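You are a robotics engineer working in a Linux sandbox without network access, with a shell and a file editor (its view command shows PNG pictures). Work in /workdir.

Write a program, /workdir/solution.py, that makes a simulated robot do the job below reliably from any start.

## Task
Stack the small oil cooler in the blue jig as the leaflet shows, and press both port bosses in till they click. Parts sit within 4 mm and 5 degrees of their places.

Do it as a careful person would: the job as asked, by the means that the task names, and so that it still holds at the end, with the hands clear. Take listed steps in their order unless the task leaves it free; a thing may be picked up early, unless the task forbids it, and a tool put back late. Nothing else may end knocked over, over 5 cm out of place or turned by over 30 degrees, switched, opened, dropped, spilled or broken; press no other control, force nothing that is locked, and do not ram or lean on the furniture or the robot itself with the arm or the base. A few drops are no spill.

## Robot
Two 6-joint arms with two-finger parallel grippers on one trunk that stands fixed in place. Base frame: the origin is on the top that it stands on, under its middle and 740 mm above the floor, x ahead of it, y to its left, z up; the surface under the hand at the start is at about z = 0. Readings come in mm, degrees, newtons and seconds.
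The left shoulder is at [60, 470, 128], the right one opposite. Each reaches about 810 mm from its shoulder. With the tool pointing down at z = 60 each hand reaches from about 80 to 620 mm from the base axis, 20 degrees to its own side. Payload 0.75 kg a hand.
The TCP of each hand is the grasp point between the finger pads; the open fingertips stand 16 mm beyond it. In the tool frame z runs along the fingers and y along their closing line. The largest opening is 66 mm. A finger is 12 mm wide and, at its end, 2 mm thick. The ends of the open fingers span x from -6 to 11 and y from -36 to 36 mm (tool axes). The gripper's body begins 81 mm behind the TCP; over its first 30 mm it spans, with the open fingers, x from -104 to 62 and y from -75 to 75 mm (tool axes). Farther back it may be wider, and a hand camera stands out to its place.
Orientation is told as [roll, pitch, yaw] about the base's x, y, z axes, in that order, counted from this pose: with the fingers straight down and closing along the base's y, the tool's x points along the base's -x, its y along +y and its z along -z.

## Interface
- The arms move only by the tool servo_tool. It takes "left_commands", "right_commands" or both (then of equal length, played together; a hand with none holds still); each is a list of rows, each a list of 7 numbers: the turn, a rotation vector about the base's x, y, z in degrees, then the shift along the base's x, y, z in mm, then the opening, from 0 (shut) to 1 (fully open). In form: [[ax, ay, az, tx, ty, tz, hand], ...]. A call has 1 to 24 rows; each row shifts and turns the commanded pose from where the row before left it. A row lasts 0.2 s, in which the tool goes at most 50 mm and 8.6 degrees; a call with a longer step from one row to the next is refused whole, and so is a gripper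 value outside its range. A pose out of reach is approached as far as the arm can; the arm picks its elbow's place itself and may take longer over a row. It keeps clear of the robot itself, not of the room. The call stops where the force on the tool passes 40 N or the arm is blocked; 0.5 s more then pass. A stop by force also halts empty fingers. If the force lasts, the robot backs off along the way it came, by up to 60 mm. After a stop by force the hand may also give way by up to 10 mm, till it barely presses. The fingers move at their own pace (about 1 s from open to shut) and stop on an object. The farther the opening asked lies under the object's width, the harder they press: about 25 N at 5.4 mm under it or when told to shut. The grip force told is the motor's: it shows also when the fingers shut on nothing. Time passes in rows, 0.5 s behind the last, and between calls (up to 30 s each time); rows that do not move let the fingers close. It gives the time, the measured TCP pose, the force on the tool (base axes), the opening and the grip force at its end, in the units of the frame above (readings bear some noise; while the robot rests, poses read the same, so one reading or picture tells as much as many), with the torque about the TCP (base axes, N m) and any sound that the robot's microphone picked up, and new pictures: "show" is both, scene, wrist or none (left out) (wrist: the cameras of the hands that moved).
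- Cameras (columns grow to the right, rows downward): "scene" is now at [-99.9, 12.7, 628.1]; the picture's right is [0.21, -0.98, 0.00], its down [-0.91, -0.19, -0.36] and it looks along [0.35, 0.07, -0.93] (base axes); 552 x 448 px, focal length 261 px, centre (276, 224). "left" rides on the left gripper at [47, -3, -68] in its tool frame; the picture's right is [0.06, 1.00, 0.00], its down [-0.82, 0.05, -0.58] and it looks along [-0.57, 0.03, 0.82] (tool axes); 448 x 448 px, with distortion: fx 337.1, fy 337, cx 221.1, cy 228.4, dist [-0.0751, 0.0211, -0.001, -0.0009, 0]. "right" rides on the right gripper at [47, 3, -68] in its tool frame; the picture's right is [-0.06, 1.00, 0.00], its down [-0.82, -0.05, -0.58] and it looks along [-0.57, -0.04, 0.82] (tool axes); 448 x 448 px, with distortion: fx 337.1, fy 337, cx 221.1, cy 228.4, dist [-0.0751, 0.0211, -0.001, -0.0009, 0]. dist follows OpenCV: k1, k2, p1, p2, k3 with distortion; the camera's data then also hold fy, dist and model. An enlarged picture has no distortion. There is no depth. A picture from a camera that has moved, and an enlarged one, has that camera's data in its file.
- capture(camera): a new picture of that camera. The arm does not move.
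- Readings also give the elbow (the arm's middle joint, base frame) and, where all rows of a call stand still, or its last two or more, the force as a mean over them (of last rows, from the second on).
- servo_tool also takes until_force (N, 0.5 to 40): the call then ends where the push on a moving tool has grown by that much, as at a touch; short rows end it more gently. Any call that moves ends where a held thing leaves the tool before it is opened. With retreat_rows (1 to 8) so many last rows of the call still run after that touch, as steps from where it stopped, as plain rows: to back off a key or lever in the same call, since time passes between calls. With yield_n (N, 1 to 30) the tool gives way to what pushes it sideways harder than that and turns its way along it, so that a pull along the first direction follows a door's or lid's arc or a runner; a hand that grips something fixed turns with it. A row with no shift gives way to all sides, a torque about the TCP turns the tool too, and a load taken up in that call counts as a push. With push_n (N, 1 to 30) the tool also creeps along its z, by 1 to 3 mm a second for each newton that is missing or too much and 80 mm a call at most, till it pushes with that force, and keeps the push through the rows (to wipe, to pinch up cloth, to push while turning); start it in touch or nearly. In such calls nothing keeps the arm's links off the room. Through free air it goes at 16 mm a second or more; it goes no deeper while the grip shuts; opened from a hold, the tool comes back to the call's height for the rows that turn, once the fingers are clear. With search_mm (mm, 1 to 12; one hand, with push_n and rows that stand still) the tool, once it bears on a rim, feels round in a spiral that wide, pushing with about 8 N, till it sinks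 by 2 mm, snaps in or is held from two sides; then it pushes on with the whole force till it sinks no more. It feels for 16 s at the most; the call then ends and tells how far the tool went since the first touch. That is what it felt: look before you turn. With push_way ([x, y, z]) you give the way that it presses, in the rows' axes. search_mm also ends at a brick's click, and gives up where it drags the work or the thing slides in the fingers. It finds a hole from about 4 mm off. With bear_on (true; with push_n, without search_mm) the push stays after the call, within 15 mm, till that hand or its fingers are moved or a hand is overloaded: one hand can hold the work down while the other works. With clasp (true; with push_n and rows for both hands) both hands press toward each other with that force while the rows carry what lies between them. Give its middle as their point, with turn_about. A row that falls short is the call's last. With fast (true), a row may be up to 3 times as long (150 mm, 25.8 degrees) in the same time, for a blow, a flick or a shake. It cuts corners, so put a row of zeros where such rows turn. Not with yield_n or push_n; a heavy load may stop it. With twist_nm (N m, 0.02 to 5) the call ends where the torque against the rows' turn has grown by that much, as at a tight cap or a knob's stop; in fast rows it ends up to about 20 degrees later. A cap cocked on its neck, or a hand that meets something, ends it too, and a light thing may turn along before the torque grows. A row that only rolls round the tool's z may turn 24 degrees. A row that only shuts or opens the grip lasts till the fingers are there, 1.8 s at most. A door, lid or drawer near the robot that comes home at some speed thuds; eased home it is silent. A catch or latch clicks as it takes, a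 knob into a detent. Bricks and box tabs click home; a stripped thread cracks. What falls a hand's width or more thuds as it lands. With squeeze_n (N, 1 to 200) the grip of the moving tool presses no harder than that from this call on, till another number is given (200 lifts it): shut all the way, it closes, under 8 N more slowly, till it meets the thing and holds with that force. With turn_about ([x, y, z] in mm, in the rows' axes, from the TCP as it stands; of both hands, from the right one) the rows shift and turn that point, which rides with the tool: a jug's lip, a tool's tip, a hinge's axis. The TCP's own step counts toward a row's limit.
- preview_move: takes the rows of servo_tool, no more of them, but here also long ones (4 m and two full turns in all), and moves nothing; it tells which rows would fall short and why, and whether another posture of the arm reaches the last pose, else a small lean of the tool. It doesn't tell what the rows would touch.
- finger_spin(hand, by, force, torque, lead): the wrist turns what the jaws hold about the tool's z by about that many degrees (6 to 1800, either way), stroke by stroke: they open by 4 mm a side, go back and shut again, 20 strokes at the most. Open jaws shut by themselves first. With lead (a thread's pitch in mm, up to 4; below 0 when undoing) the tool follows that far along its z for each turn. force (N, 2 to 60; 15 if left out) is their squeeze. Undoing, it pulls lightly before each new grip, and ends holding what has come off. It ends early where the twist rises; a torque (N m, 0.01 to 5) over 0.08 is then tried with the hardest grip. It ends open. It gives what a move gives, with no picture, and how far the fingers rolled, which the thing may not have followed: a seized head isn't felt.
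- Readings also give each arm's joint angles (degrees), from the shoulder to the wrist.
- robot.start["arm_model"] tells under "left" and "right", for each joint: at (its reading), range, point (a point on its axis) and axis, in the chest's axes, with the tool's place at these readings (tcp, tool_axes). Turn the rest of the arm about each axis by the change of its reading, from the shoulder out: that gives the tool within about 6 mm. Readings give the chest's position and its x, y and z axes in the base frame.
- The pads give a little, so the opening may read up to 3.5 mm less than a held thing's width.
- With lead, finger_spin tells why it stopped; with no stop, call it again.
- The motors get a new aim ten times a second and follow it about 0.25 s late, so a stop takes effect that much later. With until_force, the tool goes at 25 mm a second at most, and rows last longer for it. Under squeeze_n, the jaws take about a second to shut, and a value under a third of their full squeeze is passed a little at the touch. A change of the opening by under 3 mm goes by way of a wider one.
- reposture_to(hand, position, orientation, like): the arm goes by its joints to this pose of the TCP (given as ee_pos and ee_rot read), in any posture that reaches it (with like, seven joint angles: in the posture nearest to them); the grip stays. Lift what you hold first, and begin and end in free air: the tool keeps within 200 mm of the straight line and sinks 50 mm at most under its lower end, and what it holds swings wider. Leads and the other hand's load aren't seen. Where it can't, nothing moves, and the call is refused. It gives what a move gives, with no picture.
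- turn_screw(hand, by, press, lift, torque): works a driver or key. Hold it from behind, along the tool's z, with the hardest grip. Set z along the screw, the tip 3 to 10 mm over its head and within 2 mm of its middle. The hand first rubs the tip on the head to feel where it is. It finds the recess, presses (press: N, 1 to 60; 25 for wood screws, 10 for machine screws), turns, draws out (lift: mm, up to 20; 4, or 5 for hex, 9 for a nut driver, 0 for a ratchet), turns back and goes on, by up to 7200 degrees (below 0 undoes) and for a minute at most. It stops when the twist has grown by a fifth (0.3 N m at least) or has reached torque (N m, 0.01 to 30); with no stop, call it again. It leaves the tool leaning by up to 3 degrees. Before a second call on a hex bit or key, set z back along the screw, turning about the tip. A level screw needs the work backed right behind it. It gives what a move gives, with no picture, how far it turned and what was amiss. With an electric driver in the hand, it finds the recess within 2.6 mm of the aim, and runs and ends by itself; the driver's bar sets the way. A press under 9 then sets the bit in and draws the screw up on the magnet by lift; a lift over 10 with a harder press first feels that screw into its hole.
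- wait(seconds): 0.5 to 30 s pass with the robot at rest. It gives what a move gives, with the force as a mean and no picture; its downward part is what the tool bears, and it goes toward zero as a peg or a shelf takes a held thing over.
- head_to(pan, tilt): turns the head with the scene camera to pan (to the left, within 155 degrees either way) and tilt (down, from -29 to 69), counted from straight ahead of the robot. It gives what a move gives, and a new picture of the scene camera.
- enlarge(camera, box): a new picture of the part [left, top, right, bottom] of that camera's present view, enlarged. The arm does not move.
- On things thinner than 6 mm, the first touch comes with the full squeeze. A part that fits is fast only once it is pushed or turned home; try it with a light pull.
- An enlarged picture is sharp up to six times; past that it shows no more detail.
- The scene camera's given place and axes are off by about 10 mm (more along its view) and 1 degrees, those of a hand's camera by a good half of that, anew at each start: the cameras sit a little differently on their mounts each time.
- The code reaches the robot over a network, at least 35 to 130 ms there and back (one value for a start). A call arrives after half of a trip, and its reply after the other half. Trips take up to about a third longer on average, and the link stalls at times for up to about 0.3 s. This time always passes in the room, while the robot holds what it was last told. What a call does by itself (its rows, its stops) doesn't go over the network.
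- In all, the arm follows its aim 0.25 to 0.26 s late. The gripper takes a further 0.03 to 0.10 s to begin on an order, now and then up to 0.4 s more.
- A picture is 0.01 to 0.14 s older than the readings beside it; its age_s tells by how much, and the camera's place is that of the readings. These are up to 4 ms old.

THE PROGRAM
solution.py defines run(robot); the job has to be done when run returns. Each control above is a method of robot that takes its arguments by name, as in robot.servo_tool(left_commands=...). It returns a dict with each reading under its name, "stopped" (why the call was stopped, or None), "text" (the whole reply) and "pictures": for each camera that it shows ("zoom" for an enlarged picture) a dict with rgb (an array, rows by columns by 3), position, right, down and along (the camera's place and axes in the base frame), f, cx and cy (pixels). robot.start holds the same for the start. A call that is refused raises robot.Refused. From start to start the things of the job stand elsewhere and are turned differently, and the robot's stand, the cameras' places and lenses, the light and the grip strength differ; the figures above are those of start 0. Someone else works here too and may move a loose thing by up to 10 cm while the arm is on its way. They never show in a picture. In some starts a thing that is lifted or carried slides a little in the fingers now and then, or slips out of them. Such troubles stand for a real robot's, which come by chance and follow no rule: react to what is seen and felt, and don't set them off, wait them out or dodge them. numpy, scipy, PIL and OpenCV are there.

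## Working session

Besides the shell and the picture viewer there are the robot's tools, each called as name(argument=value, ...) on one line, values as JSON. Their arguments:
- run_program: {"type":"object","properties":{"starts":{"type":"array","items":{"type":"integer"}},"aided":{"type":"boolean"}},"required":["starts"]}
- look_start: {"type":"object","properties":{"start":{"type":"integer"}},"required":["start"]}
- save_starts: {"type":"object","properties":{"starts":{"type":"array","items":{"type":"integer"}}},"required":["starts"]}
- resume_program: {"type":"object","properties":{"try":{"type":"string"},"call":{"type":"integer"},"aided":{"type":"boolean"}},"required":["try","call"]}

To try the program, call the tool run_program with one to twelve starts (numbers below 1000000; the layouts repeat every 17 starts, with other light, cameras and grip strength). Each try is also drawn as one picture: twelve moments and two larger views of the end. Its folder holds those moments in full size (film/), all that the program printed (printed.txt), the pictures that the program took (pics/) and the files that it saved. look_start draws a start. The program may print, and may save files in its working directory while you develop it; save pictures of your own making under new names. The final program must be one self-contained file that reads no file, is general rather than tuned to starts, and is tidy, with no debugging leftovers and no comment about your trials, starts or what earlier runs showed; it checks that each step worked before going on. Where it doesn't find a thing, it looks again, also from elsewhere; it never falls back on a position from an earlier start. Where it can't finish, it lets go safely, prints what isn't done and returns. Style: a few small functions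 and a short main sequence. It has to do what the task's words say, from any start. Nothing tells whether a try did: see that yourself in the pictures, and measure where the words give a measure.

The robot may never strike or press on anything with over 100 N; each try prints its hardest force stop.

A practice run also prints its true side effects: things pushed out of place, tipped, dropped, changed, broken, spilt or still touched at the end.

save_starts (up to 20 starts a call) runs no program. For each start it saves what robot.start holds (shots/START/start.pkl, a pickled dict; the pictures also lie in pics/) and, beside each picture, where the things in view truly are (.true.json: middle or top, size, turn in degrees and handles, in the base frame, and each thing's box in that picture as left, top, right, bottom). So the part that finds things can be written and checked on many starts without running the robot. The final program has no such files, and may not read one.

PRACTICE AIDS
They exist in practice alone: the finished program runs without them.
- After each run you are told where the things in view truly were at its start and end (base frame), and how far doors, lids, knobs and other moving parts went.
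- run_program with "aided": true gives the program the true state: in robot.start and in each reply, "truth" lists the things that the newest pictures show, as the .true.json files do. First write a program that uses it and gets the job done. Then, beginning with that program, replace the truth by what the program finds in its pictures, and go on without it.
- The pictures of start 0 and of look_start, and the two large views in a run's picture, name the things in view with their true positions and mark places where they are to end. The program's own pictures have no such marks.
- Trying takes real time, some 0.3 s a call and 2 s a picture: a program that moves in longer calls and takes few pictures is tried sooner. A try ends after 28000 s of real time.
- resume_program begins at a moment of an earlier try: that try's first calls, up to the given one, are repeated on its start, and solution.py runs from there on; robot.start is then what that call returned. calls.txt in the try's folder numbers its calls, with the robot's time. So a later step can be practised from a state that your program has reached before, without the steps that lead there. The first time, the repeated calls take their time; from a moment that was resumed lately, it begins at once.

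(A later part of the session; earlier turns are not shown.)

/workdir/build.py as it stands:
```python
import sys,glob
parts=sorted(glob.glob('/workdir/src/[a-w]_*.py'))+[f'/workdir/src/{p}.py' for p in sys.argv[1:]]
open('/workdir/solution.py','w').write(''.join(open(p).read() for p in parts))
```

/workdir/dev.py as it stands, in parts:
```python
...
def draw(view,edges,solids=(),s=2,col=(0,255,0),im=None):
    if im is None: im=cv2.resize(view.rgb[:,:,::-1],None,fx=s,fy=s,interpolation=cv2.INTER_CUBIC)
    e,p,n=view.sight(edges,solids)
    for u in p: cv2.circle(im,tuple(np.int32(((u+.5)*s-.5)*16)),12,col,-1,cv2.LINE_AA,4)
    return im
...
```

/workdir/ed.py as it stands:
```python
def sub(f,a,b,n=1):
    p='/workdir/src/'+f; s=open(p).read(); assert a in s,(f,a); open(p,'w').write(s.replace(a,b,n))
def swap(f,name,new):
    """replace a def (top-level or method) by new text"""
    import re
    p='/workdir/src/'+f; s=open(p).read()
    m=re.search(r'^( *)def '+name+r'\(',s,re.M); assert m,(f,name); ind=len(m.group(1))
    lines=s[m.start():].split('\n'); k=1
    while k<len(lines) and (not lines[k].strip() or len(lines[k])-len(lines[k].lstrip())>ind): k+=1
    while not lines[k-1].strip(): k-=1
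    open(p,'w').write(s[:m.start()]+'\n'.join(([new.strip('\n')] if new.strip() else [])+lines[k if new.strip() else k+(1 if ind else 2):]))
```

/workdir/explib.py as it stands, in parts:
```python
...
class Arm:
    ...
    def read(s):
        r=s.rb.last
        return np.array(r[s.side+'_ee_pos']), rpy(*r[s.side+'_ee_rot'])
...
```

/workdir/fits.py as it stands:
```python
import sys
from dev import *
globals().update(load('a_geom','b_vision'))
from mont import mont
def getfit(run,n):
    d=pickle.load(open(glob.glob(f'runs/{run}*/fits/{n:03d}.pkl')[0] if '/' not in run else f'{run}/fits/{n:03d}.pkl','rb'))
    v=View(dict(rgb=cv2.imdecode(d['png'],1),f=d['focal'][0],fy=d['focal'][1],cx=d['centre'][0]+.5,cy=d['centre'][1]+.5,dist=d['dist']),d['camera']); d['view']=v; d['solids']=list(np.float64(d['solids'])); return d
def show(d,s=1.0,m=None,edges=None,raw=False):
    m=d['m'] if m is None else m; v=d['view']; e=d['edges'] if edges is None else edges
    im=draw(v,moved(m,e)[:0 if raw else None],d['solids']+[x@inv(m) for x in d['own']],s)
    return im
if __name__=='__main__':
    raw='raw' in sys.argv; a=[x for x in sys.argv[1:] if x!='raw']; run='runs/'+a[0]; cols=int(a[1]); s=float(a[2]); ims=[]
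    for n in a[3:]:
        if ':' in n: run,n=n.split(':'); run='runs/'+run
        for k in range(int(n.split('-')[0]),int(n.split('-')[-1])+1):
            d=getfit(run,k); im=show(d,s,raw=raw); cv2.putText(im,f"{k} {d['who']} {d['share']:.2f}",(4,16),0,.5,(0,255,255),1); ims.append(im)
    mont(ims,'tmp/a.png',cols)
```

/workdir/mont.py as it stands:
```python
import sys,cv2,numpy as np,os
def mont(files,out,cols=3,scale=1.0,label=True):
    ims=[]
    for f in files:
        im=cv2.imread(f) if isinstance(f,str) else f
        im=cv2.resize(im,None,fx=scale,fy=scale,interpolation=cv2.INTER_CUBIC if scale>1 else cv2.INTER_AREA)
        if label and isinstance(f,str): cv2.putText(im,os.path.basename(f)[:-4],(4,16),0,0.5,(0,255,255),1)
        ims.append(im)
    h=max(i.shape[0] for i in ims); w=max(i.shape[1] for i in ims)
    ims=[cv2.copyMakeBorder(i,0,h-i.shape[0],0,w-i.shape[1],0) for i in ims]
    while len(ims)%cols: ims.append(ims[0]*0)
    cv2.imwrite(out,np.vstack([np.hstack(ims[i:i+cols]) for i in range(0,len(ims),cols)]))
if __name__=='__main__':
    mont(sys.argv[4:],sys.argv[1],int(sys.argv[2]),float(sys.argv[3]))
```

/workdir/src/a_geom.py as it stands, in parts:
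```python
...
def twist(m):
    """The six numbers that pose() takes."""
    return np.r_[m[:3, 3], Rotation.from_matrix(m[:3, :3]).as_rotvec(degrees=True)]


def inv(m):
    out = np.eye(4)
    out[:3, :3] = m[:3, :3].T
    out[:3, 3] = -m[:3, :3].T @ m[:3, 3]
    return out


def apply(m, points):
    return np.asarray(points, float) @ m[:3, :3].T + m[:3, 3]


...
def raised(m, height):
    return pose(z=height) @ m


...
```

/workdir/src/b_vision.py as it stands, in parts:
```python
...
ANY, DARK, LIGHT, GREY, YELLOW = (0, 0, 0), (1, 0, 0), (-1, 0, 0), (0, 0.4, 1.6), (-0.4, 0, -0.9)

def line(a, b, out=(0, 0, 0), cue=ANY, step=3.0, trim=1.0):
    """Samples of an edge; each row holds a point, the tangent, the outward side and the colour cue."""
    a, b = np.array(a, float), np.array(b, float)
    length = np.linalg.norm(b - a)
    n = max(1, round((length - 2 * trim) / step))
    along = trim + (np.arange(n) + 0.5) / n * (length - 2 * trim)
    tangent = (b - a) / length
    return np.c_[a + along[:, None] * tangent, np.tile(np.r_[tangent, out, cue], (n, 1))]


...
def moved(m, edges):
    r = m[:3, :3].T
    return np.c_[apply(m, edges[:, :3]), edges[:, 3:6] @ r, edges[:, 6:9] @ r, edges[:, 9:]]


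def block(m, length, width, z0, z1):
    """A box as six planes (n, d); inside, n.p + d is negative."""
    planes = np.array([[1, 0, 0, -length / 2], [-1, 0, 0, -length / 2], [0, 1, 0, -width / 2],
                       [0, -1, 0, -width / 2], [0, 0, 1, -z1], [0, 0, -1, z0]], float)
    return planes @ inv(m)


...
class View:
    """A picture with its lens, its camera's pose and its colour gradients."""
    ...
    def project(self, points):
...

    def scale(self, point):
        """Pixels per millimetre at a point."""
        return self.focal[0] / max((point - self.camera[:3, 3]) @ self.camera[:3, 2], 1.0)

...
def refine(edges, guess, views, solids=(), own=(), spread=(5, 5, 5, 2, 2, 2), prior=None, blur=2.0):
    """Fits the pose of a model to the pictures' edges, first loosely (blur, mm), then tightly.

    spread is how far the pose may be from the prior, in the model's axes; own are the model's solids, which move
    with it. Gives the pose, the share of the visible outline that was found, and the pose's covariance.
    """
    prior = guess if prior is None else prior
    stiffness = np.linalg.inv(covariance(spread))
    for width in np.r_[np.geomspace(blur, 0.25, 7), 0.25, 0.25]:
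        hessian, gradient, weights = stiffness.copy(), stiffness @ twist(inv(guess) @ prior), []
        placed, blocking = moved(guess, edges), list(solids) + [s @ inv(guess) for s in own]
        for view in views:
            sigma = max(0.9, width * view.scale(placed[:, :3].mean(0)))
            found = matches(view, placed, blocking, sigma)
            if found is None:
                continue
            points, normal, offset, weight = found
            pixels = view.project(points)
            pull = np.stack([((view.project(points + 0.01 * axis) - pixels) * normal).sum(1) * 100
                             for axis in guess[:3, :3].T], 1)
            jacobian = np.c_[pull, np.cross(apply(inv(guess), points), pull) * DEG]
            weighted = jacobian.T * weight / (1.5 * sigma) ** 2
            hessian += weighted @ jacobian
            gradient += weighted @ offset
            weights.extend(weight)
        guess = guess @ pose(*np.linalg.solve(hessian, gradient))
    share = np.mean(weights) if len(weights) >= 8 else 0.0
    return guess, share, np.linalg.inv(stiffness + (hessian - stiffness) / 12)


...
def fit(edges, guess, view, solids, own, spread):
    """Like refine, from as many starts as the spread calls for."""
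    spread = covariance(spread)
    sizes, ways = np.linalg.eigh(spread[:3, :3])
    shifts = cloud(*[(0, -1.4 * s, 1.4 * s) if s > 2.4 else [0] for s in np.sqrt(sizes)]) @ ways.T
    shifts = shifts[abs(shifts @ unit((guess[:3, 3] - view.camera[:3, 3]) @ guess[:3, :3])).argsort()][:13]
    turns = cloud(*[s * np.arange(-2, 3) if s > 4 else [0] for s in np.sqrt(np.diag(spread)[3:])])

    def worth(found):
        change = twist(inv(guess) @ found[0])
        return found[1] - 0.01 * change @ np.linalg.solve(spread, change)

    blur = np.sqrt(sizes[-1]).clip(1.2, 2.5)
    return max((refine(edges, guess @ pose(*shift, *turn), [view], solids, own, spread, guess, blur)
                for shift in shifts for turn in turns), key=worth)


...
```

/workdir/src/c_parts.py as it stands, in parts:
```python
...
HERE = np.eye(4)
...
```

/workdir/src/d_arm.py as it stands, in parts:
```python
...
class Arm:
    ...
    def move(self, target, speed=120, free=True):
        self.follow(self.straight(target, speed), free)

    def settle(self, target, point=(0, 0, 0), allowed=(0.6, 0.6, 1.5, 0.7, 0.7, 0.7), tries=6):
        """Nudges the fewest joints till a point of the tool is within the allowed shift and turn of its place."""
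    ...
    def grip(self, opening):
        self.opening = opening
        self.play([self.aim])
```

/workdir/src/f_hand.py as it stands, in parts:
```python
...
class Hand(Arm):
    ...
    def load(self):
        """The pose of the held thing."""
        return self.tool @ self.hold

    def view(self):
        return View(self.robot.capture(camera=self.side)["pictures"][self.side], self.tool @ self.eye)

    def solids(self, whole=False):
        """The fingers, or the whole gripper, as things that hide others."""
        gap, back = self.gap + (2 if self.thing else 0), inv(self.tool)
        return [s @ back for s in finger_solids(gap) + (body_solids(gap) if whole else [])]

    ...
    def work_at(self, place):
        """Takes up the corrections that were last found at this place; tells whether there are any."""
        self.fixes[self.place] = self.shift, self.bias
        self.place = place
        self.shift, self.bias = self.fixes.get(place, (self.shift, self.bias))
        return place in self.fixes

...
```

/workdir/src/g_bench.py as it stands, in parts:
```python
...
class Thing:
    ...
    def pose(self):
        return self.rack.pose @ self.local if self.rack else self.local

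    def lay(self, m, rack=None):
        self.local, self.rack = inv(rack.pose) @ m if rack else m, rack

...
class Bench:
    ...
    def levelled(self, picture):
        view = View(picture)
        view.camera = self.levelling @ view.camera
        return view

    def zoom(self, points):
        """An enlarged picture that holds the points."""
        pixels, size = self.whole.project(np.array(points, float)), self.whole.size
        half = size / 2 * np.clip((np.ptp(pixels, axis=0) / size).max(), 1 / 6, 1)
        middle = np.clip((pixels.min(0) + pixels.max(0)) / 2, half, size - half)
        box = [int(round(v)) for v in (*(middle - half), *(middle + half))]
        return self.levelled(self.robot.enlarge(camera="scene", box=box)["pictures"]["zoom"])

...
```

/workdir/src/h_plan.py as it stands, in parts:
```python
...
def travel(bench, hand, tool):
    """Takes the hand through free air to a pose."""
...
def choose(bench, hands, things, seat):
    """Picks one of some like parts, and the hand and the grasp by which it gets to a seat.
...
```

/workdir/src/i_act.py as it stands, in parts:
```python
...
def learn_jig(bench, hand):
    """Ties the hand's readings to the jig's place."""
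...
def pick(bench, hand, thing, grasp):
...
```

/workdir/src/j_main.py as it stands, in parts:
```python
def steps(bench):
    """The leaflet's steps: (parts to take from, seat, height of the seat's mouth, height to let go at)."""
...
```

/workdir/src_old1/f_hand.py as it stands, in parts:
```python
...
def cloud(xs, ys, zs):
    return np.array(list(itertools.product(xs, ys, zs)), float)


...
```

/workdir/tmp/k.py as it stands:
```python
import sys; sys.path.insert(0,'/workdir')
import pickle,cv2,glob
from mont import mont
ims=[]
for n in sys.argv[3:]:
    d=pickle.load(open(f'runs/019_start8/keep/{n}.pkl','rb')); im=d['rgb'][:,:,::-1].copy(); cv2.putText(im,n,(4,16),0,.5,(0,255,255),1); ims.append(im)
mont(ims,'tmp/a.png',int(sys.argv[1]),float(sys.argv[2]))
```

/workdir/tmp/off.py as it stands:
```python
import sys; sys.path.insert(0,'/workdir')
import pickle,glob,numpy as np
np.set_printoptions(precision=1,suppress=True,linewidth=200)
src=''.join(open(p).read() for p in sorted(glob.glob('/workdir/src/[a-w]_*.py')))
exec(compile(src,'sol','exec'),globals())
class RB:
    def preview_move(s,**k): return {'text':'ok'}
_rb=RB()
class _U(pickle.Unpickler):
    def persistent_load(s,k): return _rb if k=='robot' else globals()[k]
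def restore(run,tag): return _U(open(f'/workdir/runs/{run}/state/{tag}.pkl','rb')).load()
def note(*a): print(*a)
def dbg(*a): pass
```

```bash
cd /workdir; python3 - <<'E'
from ed import *
sub('b_vision.py','''    def scale(self, point):''','''    def box(self, points):
        """The part of the picture, in its own proportions, that holds the points."""
        pixels = self.project(np.array(points, float))
        half = self.size / 2 * np.clip((np.ptp(pixels, axis=0) / self.size).max(), 1 / 6, 1)
        middle = np.clip((pixels.min(0) + pixels.max(0)) / 2, half, self.size - half)
        return [int(round(v)) for v in (*(middle - half), *(middle + half))]

    def scale(self, point):''')
swap('g_bench.py','zoom','''    def zoom(self, points):
        return self.levelled(self.robot.enlarge(camera="scene", box=self.whole.box(points))["pictures"]["zoom"])
''')
sub('b_vision.py','''    return max((refine(edges, guess @ pose(*shift, *turn), [view], solids, own, spread, guess, blur)
                for shift in shifts for turn in turns), key=worth)
''','''    m, share, doubt = max((refine(edges, guess @ pose(*shift, *turn), [view], solids, own, spread, guess, blur)
                           for shift in shifts for turn in turns), key=worth)
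    change = twist(inv(guess) @ m)
    return guess @ pose(*(change - (1 - 1 / ALIKE) * doubt @ np.linalg.solve(spread, change))), share, doubt
''')
sub('b_vision.py','(hessian - stiffness) / 12)','(hessian - stiffness) / ALIKE)')
sub('b_vision.py','''

def line(''','''ALIKE = 12      # so many samples of an outline err alike


def line(''')
swap('f_hand.py','view','''    def view(self, points=None):
        """A picture of the hand's camera, enlarged to some points if these are given."""
        camera = self.tool @ self.eye
        if points is None:
            return View(self.robot.capture(camera=self.side)["pictures"][self.side], camera)
        box = View(self.robot.start["pictures"][self.side], camera).box(points)
        return View(self.robot.enlarge(camera=self.side, box=box)["pictures"]["zoom"], camera)
''')
E
cat > src/x_exp.py <<'E'

def keep(name,v,hand):
    pickle.dump(dict(rgb=v.rgb,camera=v.camera,focal=v.focal,centre=v.centre,dist=v.dist,load=hand.load,gap=hand.gap,tool=hand.tool,solids=hand.solids(),jig=B.jig.pose),open(f"keep/{name}.pkl",'wb'))
def run(robot):
    global B
    bench, hands = restore('017_start8', 9); B=bench
    robot.start=pickle.load(open('/workdir/shots/8/start.pkl','rb'))|{'pictures':robot.capture(camera='right')['pictures']}
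    os.makedirs('keep',exist_ok=True)
    hand=hands[1]; learn_jig(bench,hand)
    st=list(steps(bench))
    for k,(pitch,thing) in enumerate(((0,bench.fins[0]),(10,bench.fins[1]),(20,bench.fins[2]))):
        seat=st[10+2*k][1]
        globals()['PITCHES']=(pitch,)
        _,_,grasp,turn,height=choose(bench,[hand],[thing],raised(seat,28)); seat=seat@pose(rz=turn)
        home=thing.pose; rack=thing.rack
        pick(bench,hand,thing,grasp); back=hand.tool
        pts=lambda: apply(hand.load,cloud((-25,25),(-26,26),(0,80)))
        keep(f'a{k}',hand.view(pts()),hand)
        hand.work_at(bench.jig)
        travel(bench,hand,raised(seat,112)@inv(hand.hold))
        hand.move(raised(seat,101)@inv(hand.hold))
        keep(f'b{k}',hand.view(pts()),hand); keep(f'c{k}',hand.view(),hand)
        hand.move(raised(seat,112)@inv(hand.hold)); hand.work_at(rack)
        travel(bench,hand,back); hand.move(raised(home,36)@inv(hand.hold)); hand.settle(raised(home,24)@inv(hand.hold),hand.hold[:3,3])
        hand.move(home@inv(hand.hold),40,free=False); hand.grip(66); hand.thing=None; thing.lay(home,rack)
        hand.move(raised(hand.tool,80))
E
python3 build.py x_exp x_dbg
```

```text
(no output)
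```

resume_program(try="017_start8", call=290)

```text
start 8: the program ran to its end; ended at 416 s after 6 calls; force stops 0; side effects: none; picture: runs/020_start8/film.png
truly, at the start (base frame, mm): lower tank middle [82.0, 213.0, 15.0], turned -21.0 degrees; flat tube middle [304.0, 291.0, 64.0], turned -92.0 degrees; flat tube middle [303.0, 261.0, 64.0], turned -92.0 degrees; flat tube middle [302.0, 231.0, 64.0], turned -92.0 degrees; flat tube middle [301.0, 202.0, 64.0], turned -92.0 degrees; flat tube middle [299.0, 172.0, 64.0], turned -92.0 degrees; flat tube middle [298.0, 142.0, 64.0], turned -92.0 degrees; side plate middle [305.0, 319.0, 64.0], turned -92.0 degrees; side plate middle [297.0, 110.0, 64.0], turned -92.0 degrees; fin strip middle [317.0, -162.0, 46.0], turned -93.0 degrees; fin strip middle [316.0, -192.0, 46.0], turned -93.0 degrees; fin strip middle [314.0, -222.0, 46.0], turned -93.0 degrees; fin strip middle [313.0, -252.0, 46.0], turned -93.0 degrees; fin strip middle [311.0, -282.0, 46.0], turned -93.0 degrees; fin strip middle [310.0, -312.0, 46.0], turned -93.0 degrees; fin strip middle [308.0, -342.0, 46.0], turned -93.0 degrees
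truly, at the end (base frame, mm): lower tank middle [170.0, 0.0, 25.0], turned -90.0 degrees; flat tube middle [170.0, 47.0, 76.0], turned -90.0 degrees; flat tube middle [170.0, 28.0, 76.0], turned -90.0 degrees; flat tube middle [170.0, 9.0, 76.0], turned -90.0 degrees; flat tube middle [170.0, -10.0, 76.0], turned -90.0 degrees; flat tube middle [170.0, -29.0, 76.0], turned -90.0 degrees; flat tube middle [170.0, -48.0, 76.0], turned -90.0 degrees; side plate middle [170.0, 64.0, 76.0], turned -90.0 degrees; side plate middle [170.0, -65.0, 76.0], turned -91.0 degrees; fin strip middle [317.0, -162.0, 46.0], turned -93.0 degrees; fin strip middle [316.0, -192.0, 46.0], turned -93.0 degrees; fin strip middle [314.0, -222.0, 46.0], turned -93.0 degrees; fin strip middle [313.0, -252.0, 46.0], turned -93.0 degrees; fin strip middle [311.0, -282.0, 46.0], turned -93.0 degrees; fin strip middle [310.0, -312.0, 46.0], turned -93.0 degrees; fin strip middle [308.0, -342.0, 46.0], turned -93.0 degrees
hing],raised(seat,28)); seat=seat@pose(rz=turn)
                          ~~~~~~^^^^^^^^^^^^^^^^^^^^^^^^^^^^^^^^^^^^^^
  File "solution.py", line 939, in choose
    raise Trouble(f"no hand can take the {things[0].name} to its place")
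<run_path>.Trouble: no hand can take the fin strip 1 to its place
```

```bash
cd /workdir; python3 - <<'E'
from ed import *
sub('x_exp.py','''((0,bench.fins[0]),(10,bench.fins[1]),(20,bench.fins[2]))''','''((0,bench.fins[2]),(10,bench.fins[4]),(20,bench.fins[6]))''')
sub('x_exp.py','st[10+2*k]','st[14-2*k]')
E
python3 build.py x_exp x_dbg
```

```text
(no output)
```

resume_program(try="017_start8", call=290)

```text
start 8: the program ran to its end; ended at 533 s after 83 calls; force stops 0; side effects: none; picture: runs/021_start8/film.png
truly, at the start (base frame, mm): lower tank middle [82.0, 213.0, 15.0], turned -21.0 degrees; flat tube middle [304.0, 291.0, 64.0], turned -92.0 degrees; flat tube middle [303.0, 261.0, 64.0], turned -92.0 degrees; flat tube middle [302.0, 231.0, 64.0], turned -92.0 degrees; flat tube middle [301.0, 202.0, 64.0], turned -92.0 degrees; flat tube middle [299.0, 172.0, 64.0], turned -92.0 degrees; flat tube middle [298.0, 142.0, 64.0], turned -92.0 degrees; side plate middle [305.0, 319.0, 64.0], turned -92.0 degrees; side plate middle [297.0, 110.0, 64.0], turned -92.0 degrees; fin strip middle [317.0, -162.0, 46.0], turned -93.0 degrees; fin strip middle [316.0, -192.0, 46.0], turned -93.0 degrees; fin strip middle [314.0, -222.0, 46.0], turned -93.0 degrees; fin strip middle [313.0, -252.0, 46.0], turned -93.0 degrees; fin strip middle [311.0, -282.0, 46.0], turned -93.0 degrees; fin strip middle [310.0, -312.0, 46.0], turned -93.0 degrees; fin strip middle [308.0, -342.0, 46.0], turned -93.0 degrees
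truly, at the end (base frame, mm): lower tank middle [170.0, 0.0, 25.0], turned -90.0 degrees; flat tube middle [170.0, 47.0, 76.0], turned -90.0 degrees; flat tube middle [170.0, 28.0, 76.0], turned -90.0 degrees; flat tube middle [170.0, 9.0, 76.0], turned -90.0 degrees; flat tube middle [170.0, -10.0, 76.0], turned -90.0 degrees; flat tube middle [170.0, -29.0, 76.0], turned -90.0 degrees; flat tube middle [170.0, -48.0, 76.0], turned -90.0 degrees; side plate middle [170.0, 64.0, 76.0], turned -90.0 degrees; side plate middle [170.0, -65.0, 76.0], turned -91.0 degrees; fin strip middle [317.0, -162.0, 46.0], turned -93.0 degrees; fin strip middle [316.0, -192.0, 46.0], turned -93.0 degrees; fin strip middle [315.0, -222.0, 46.0], turned -93.0 degrees; fin strip middle [313.0, -252.0, 46.0], turned -93.0 degrees; fin strip middle [311.0, -282.0, 46.0], turned -92.0 degrees; fin strip middle [310.0, -312.0, 46.0], turned -93.0 degrees; fin strip middle [308.0, -342.0, 46.0], turned -93.0 degrees
```

```bash
cd /workdir; sed -i 's#runs/019_start8/keep#runs/{os.environ.get("R","019_start8")}/keep#; s/import pickle,cv2,glob/import pickle,cv2,glob,os/' tmp/k.py; R=021_start8 python3 tmp/k.py 3 1.15 a0 a1 a2 b0 b1 b2; cat runs/021_start8/pics/$(ls runs/021_start8/pics | grep zoom | grep json | tail -1); cat runs/021_start8/pics/$(ls runs/021_start8/pics | grep right | grep json | tail -1)
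```

```text
{"position": [170.4, -32.7, 276.9], "right": [-0.9996, -0.0138, 0.0229], "down": [0.0115, 0.5506, 0.8347], "along": [-0.0242, 0.8346, -0.5502], "f": 545.5, "cx": 221.9, "cy": 381.2, "age_s": 0.025}{"position": [170.4, -32.7, 276.9], "right": [-0.9996, -0.0138, 0.0229], "down": [0.0115, 0.5506, 0.8347], "along": [-0.0241, 0.8346, -0.5502], "f": 337.1, "cx": 221.1, "cy": 228.4, "fy": 337.0, "dist": [-0.0751, 0.0211, -0.001, -0.0009, 0], "model": "radial", "age_s": 0.028}
```

View /workdir/tmp/a.png

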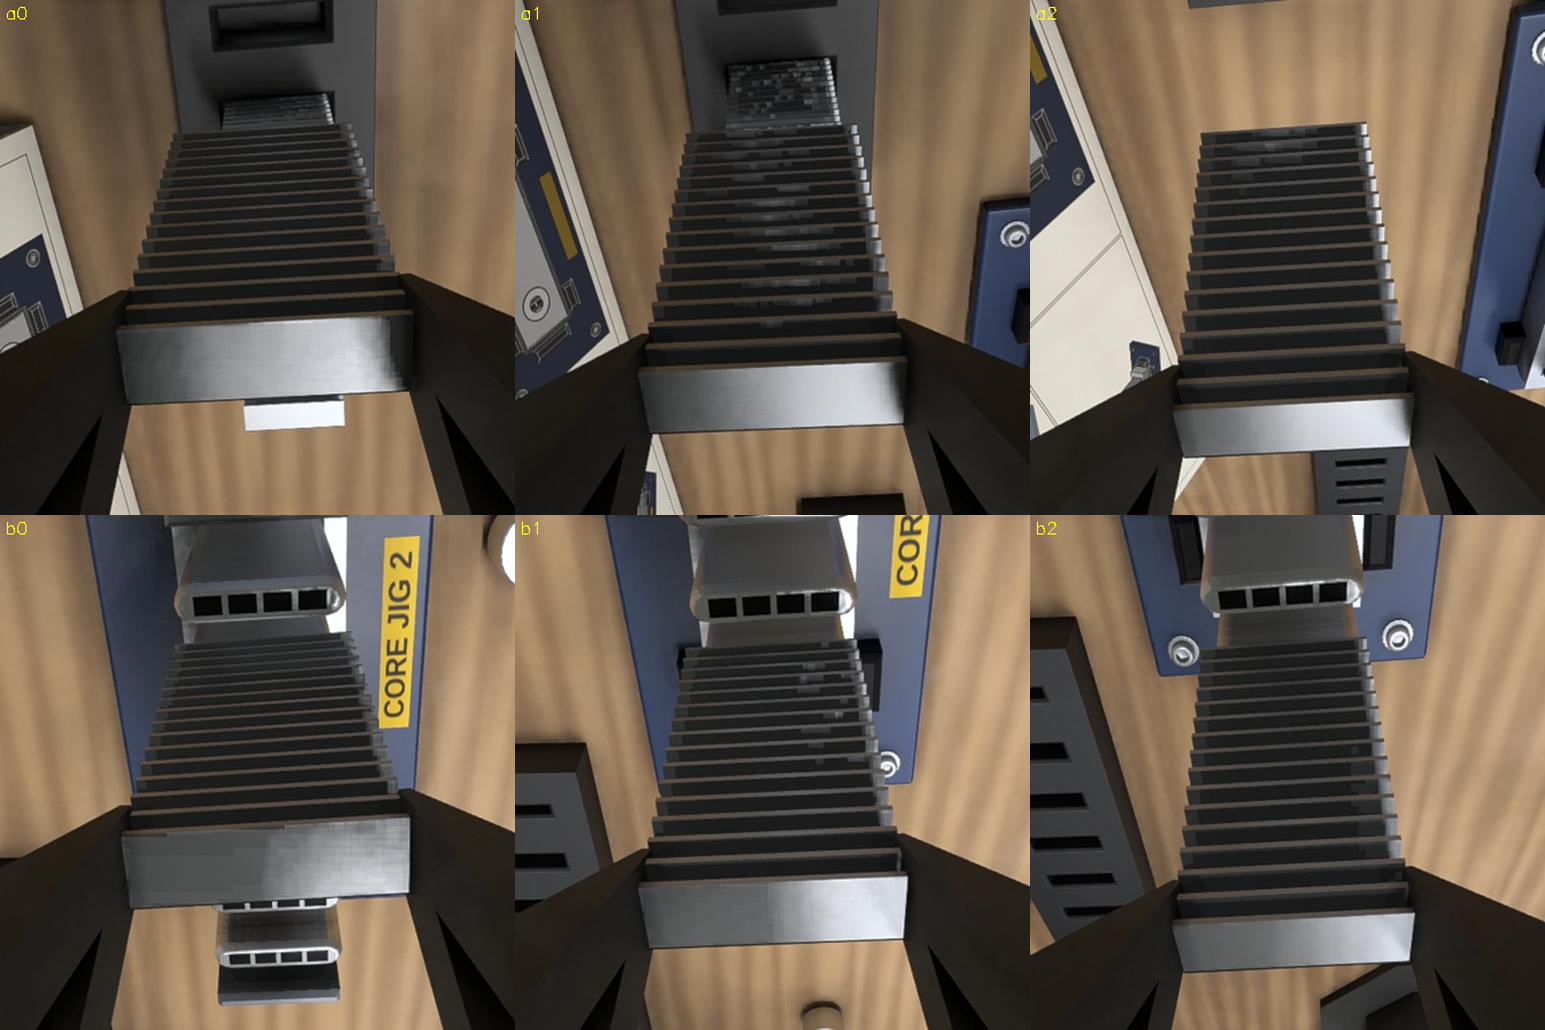

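```bash
cd /workdir; cat > tmp/t.py <<'E'
exec(open('/workdir/tmp/off.py').read())
from fits import getfit,show,mont,draw
def kv(n):
    d=pickle.load(open(f'runs/021_start8/keep/{n}.pkl','rb'))
    return View(dict(rgb=d['rgb'],f=d['focal'][0],fy=d['focal'][1],cx=d['centre'][0]+.5,cy=d['centre'][1]+.5,dist=d['dist']),d['camera']),d
def model(s,A,w=0.62):
    zs=np.arange(0,81,5.) if A else np.arange(2.5,80,5)
    e=[line((s*5,-14,z+t*w),(s*5,14,z+t*w),(0,0,t),DARK if 1<z+t*w<78 and (t>0 or z>3) else ANY,6 if (t>0 or z>3) else 2) for z in zs for t in(-1,1) if 1<z+t*w<78 or (t<0 and z<3)]
    near,far=(80,78.1) if A else (78.1,80)
    e+=[line((s*5,-18,near),(s*5,18,near),step=2),line((-s*5,-18,far),(-s*5,18,far),step=2)]+[line((s*5,y,near),(-s*5,y,far),step=2) for y in(-18,18)]+[line((s*5,y,3),(s*5,y,77)) for y in(-17.85,17.85)]
    return np.vstack(e)
ims=[]
for n in ('a0','b0','a1','b1','a2','b2'):
    v,d=kv(n); pads=pose(0,0,75); g=d['load']@pads
    eye=apply(inv(g@inv(pads)),v.camera[:3,3]); s=np.sign(eye[0])
    res=[];own=[block(HERE,9.6,35.4,0.1,77.9)@pads]
    for A in (0,1):
     e=moved(inv(pads),model(s,A)); 
     for ry in np.arange(-5,5.1,1.0):
      for dz in (-2.5,0,2.5):
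        m,sh,c=refine(e,g@pose(z=dz,ry=ry),[v],d['solids'],own,(3,1,3,1,5,2),g,blur=1.2)
        res.append((round(sh,3),tuple(twist(inv(g)@m).round(1))+(A,),m,c,e))
    res.sort(key=lambda r:-r[0]); seen=[]
    print(n)
    for sh,t,m,c,_ in res:
        if all(abs(np.array(t)-u).max()>0.6 for u in seen) and len(seen)<3:
            seen.append(np.array(t)); print('  ',sh,np.array(t),np.sqrt(np.diag(c)),sum(abs(np.array(r[1])-t).max()<0.6 for r in res),'bottom',twist(inv(g@inv(pads))@m@inv(pads))[:3])
    m=res[0][2];e=res[0][4]; ims.append(draw(v,moved(m,e),d['solids']+[o@inv(m) for o in own],2.)[200:820,170:750])
mont(ims[1::2],'tmp/a.png',3)
E
python3 tmp/t.py
```

```text
a0
   0.646 [-0.8  0.   2.  -0.6 -2.1 -0.1  0. ] [0.6  0.35 1.05 0.5  0.39 0.84] 2 bottom [ 1.91 -0.73  2.01]
   0.645 [-1.3  0.2  2.7 -1.  -3.3 -0.4  0. ] [0.61 0.37 1.13 0.52 0.39 0.83] 3 bottom [ 3.09 -1.03  2.84]
   0.638 [-0.6  0.   1.9 -0.9 -3.  -0.1  0. ] [0.58 0.33 1.03 0.5  0.38 0.85] 2 bottom [ 3.33 -1.17  1.98]
b0
   0.64 [-0.4 -0.2 -1.2 -0.  -1.6  0.4  0. ] [0.52 0.27 0.93 0.47 0.36 0.84] 2 bottom [ 1.62 -0.28 -1.18]
   0.636 [ 0.5 -0.3 -1.8 -0.1 -0.9  0.3  0. ] [0.54 0.26 0.92 0.47 0.37 0.85] 2 bottom [ 1.67 -0.39 -1.81]
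   0.627 [-0.5 -0.3 -1.3  0.3 -1.   0.6  0. ] [0.53 0.27 0.93 0.46 0.37 0.86] 2 bottom [ 0.82  0.05 -1.26]
a1
   0.648 [ 0.5 -1.   0.2  0.5  0.5  0.9  0. ] [0.73 0.3  0.83 0.47 0.47 0.99] 5 bottom [-0.2  -0.31  0.22]
   0.608 [ 0.9 -0.9 -0.2  0.5  1.2  0.6  0. ] [0.77 0.31 0.85 0.49 0.5  1.02] 2 bottom [-0.7  -0.32 -0.14]
   0.607 [ 0.6 -0.9 -0.7  0.4 -0.  -0.   0. ] [0.75 0.29 0.94 0.45 0.45 1.02] 2 bottom [ 0.65 -0.39 -0.66]
b1
   0.603 [-0.5 -0.9  1.2 -0.2 -4.1 -0.4  0. ] [0.62 0.26 0.82 0.46 0.41 0.94] 3 bottom [ 4.89 -1.26  1.42]
   0.6 [-0.5 -0.9  1.1  0.1 -2.4 -0.2  0. ] [0.65 0.27 0.81 0.44 0.42 0.96] 2 bottom [ 2.63 -0.78  1.12]
   0.597 [-1.2 -1.2  1.7  0.6 -1.5  0.6  0. ] [0.8  0.32 0.98 0.47 0.49 0.97] 1 bottom [ 0.75 -0.4   1.71]
a2
   0.625 [-0.4 -0.2  0.5  0.3 -0.6 -0.3  0. ] [0.79 0.27 0.68 0.43 0.5  1.09] 5 bottom [0.35 0.17 0.51]
   0.589 [-0.5 -0.1  0.8 -0.3 -3.  -0.7  0. ] [0.78 0.27 0.71 0.43 0.48 1.09] 3 bottom [ 3.36 -0.53  0.89]
   0.585 [ 0.3 -0.1  2.3  0.2 -0.2 -0.4  1. ] [0.83 0.3  0.67 0.45 0.54 1.17] 4 bottom [0.65 0.11 2.25]
b2
   0.566 [-0.6 -0.2  0.6  0.2 -1.1 -0.3  0. ] [0.79 0.27 0.7  0.43 0.54 1.13] 3 bottom [0.74 0.07 0.63]
   0.562 [-0.5 -0.1  0.8 -0.2 -3.  -0.6  0. ] [0.76 0.26 0.69 0.45 0.49 1.1 ] 2 bottom [ 3.38 -0.36  0.87]
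   0.553 [-0.6 -0.1  0.9 -0.3 -3.6 -0.5  0. ] [0.76 0.26 0.7  0.43 0.5  1.1 ] 1 bottom [ 4.06 -0.48  1.06]
```

View /workdir/tmp/a.png

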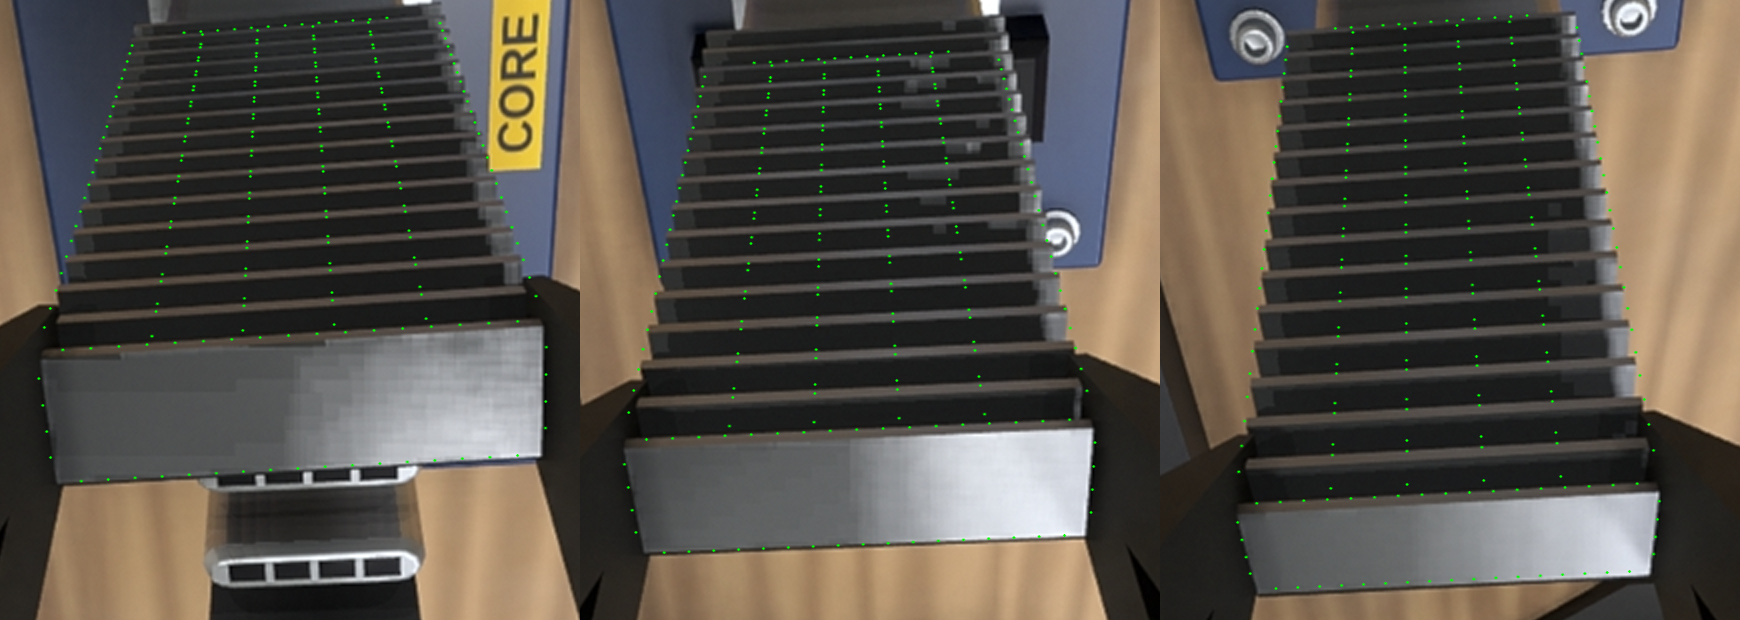

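```bash
cd /workdir; cat > tmp/t.py <<'E'
exec(open('/workdir/tmp/off.py').read())
from fits import getfit,show,mont,draw
def kv(n):
    d=pickle.load(open(f'runs/021_start8/keep/{n}.pkl','rb'))
    return View(dict(rgb=d['rgb'],f=d['focal'][0],fy=d['focal'][1],cx=d['centre'][0]+.5,cy=d['centre'][1]+.5,dist=d['dist']),d['camera']),d
def cap(s,A):
    near,far=(80,78.1) if A else (78.1,80)
    return np.vstack([line((s*5,-18,near),(s*5,18,near),step=2),line((-s*5,-18,far),(-s*5,18,far),step=2)]+[line((s*5,y,near),(-s*5,y,far),step=1) for y in(-18,18)]+[line((s*5,y,3),(s*5,y,77)) for y in(-17.85,17.85)])
def comb(v,m,s,A,pads):
    zs=np.arange(0,80,5.)+(0 if A else 2.5)
    P=np.stack(np.broadcast_arrays(s*5.,np.linspace(-12,12,7)[None,None],(zs[:,None]+(-2.5,0,2.5))[...,None]),-1)-pads[:3,3]
    H=cloud(np.arange(-1,1.1,.25),np.arange(-2,2.1,.25),np.arange(-6,6.01,.1))
    ms=np.array([m@pose(x,0,z,ry=r) for x,z,r in H])
    W=np.einsum('hij,nj->hni',ms[:,:3,:3],P.reshape(-1,3))+ms[:,None,:3,3]
    u=v.project(W).astype('f4')
    ch=v.lab[...,0]+v.lab[...,2]*1.0
    I=cv2.remap(ch,u,None,cv2.INTER_LINEAR).reshape(len(H),*P.shape[:3]).mean(-1)
    c=np.tanh((I[...,1]-I[...,[0,2]].mean(-1))/10)
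    sc=c[:,1:-1].mean(1)
    return H,sc,ms
ims=[]
for n in ('a0','b0','a1','b1','a2','b2'):
  v,d=kv(n); pads=pose(0,0,75); g=d['load']@pads
  eye=apply(inv(g@inv(pads)),v.camera[:3,3]); s=np.sign(eye[0]); own=[block(HERE,9.6,35.4,0.1,77.9)@pads]
  for A in (0,1):
    e=moved(inv(pads),cap(s,A))
    m,sh,c=fit(e,g,v,d['solids'],own,(2,1,2,1,2.5,1))
    H,sc,ms=comb(v,m,s,A,pads)
    print(n,A,round(sh,2),twist(inv(g)@m),np.sqrt(np.diag(c)))
    bottom=np.array([apply(inv(g@inv(pads))@x@inv(pads),(0,0,0))[0] for x in ms]); s2=sc.copy()
    for k in range(3):
        i=s2.argmax(); print('    ',round(sc[i],2),H[i],round(bottom[i],1)); s2[abs(bottom-bottom[i])<1]=-9
    if A==0:
        best=ms[sc.argmax()]; ee=np.vstack([line((s*5,-14,z),(s*5,14,z),step=6) for z in np.arange(2.5,80,5)]+[cap(s,0)])
        ims.append(draw(v,moved(best@inv(pads),ee),d['solids'],2.)[200:820,170:750])
mont(ims[1::2],'tmp/a.png',3)
E
python3 tmp/t.py
```

```text
a0 0 0.75 [ 0.52 -0.29  0.38 -0.25 -0.76  0.03] [0.6  0.29 0.97 0.5  1.12 0.82]
     1.0 [ 0.25 -0.5   0.7 ] 0.9
     0.99 [-0.75  2.    0.7 ] -0.2
     0.74 [ 0.75 -2.    0.3 ] 1.9
a0 1 0.58 [-0.34 -0.26  0.23 -0.41 -1.98 -0.04] [0.6  0.34 1.27 0.54 1.07 0.87]
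     1.0 [1.  2.  1.7] 1.0
     0.99 [-0.25  0.25  1.6 ] -0.1
     0.58 [-0.75  2.    2.  ] -1.2
b0 0 0.82 [ 0.11 -0.24 -1.66  0.14 -0.28  0.17] [0.53 0.23 0.86 0.45 1.09 0.82]
     0.99 [ 0.25 -0.25  0.3 ] 0.3
     0.93 [-1.  -2.   0.2] -0.8
     0.84 [ 0.75 -2.   -0.1 ] 1.4
b0 1 0.65 [-1.76  0.67  1.61 -0.81 -2.74 -0.29] [0.63 0.33 1.18 0.53 1.05 0.85]
     0.98 [1.  1.5 2.4] -0.4
     0.93 [-0.75  0.    1.9 ] -1.4
     0.65 [1.  0.  1.6] 0.7
a1 0 0.85 [ 0.83 -0.82  0.18  0.23 -0.11  0.02] [0.78 0.3  0.88 0.47 1.23 0.87]
     1.0 [-1.    1.75 -0.2 ] 0.2
     1.0 [ 0.75 -1.    0.3 ] 1.3
     0.94 [ 1.   -1.75 -0.3 ] 2.4
a1 1 0.65 [ 0.18 -0.9  -0.51 -0.21 -2.38 -0.1 ] [0.66 0.26 0.92 0.45 1.16 0.9 ]
     0.99 [ 1.   -1.75  2.8 ] 0.7
     0.99 [-1.    1.25  2.  ] -0.4
     0.88 [1.  2.  1.7] 2.0
b1 0 0.85 [ 0.72 -0.86  0.32  0.2   0.03 -0.  ] [0.73 0.26 0.81 0.44 1.21 0.87]
     1.0 [-0.75  1.25 -0.3 ] 0.3
     1.0 [ 1.  -1.5  0.2] 1.4
     0.81 [ 1.  -2.  -0.6] 2.5
b1 1 0.67 [ 0.01 -0.89 -0.33 -0.23 -2.13 -0.08] [0.63 0.24 0.85 0.44 1.16 0.9 ]
     0.98 [ 0.75 -1.5   2.4 ] 0.5
     0.98 [-1.    1.25  1.8 ] -0.6
     0.91 [1.  2.  1.6] 1.6
a2 0 0.88 [ 0.91 -0.15  0.27  0.21  0.11  0.02] [0.78 0.24 0.61 0.41 1.25 0.91]
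     1.0 [-1.   1.  -0.4] 0.3
     1.0 [ 0.75 -1.    0.1 ] 1.4
     0.98 [-1.   2.   0.4] -0.8
a2 1 0.69 [ 0.16 -0.18 -0.51 -0.33 -2.73 -0.09] [0.75 0.25 0.75 0.43 1.27 0.92]
     0.99 [ 0.25 -0.5   3.3 ] -0.3
     0.92 [-1.    1.25  3.1 ] -1.4
     0.86 [ 0.5 -2.   2.7] 0.8
b2 0 0.87 [ 0.85 -0.13  0.33  0.12  0.05  0.03] [0.78 0.24 0.6  0.42 1.27 0.91]
     1.0 [-1.   1.  -0.3] 0.2
     1.0 [ 1.   -1.25  0.3 ] 1.4
     0.98 [-1.   2.   0.5] -0.9
b2 1 0.66 [-0.08 -0.11 -0.42 -0.18 -2.06 -0.04] [0.76 0.25 0.74 0.46 1.36 0.93]
     0.99 [ 1.  -2.   2.3] 0.7
     0.98 [-1.    0.25  1.5 ] -0.3
     0.94 [-1.    1.25  2.3 ] -1.4
```

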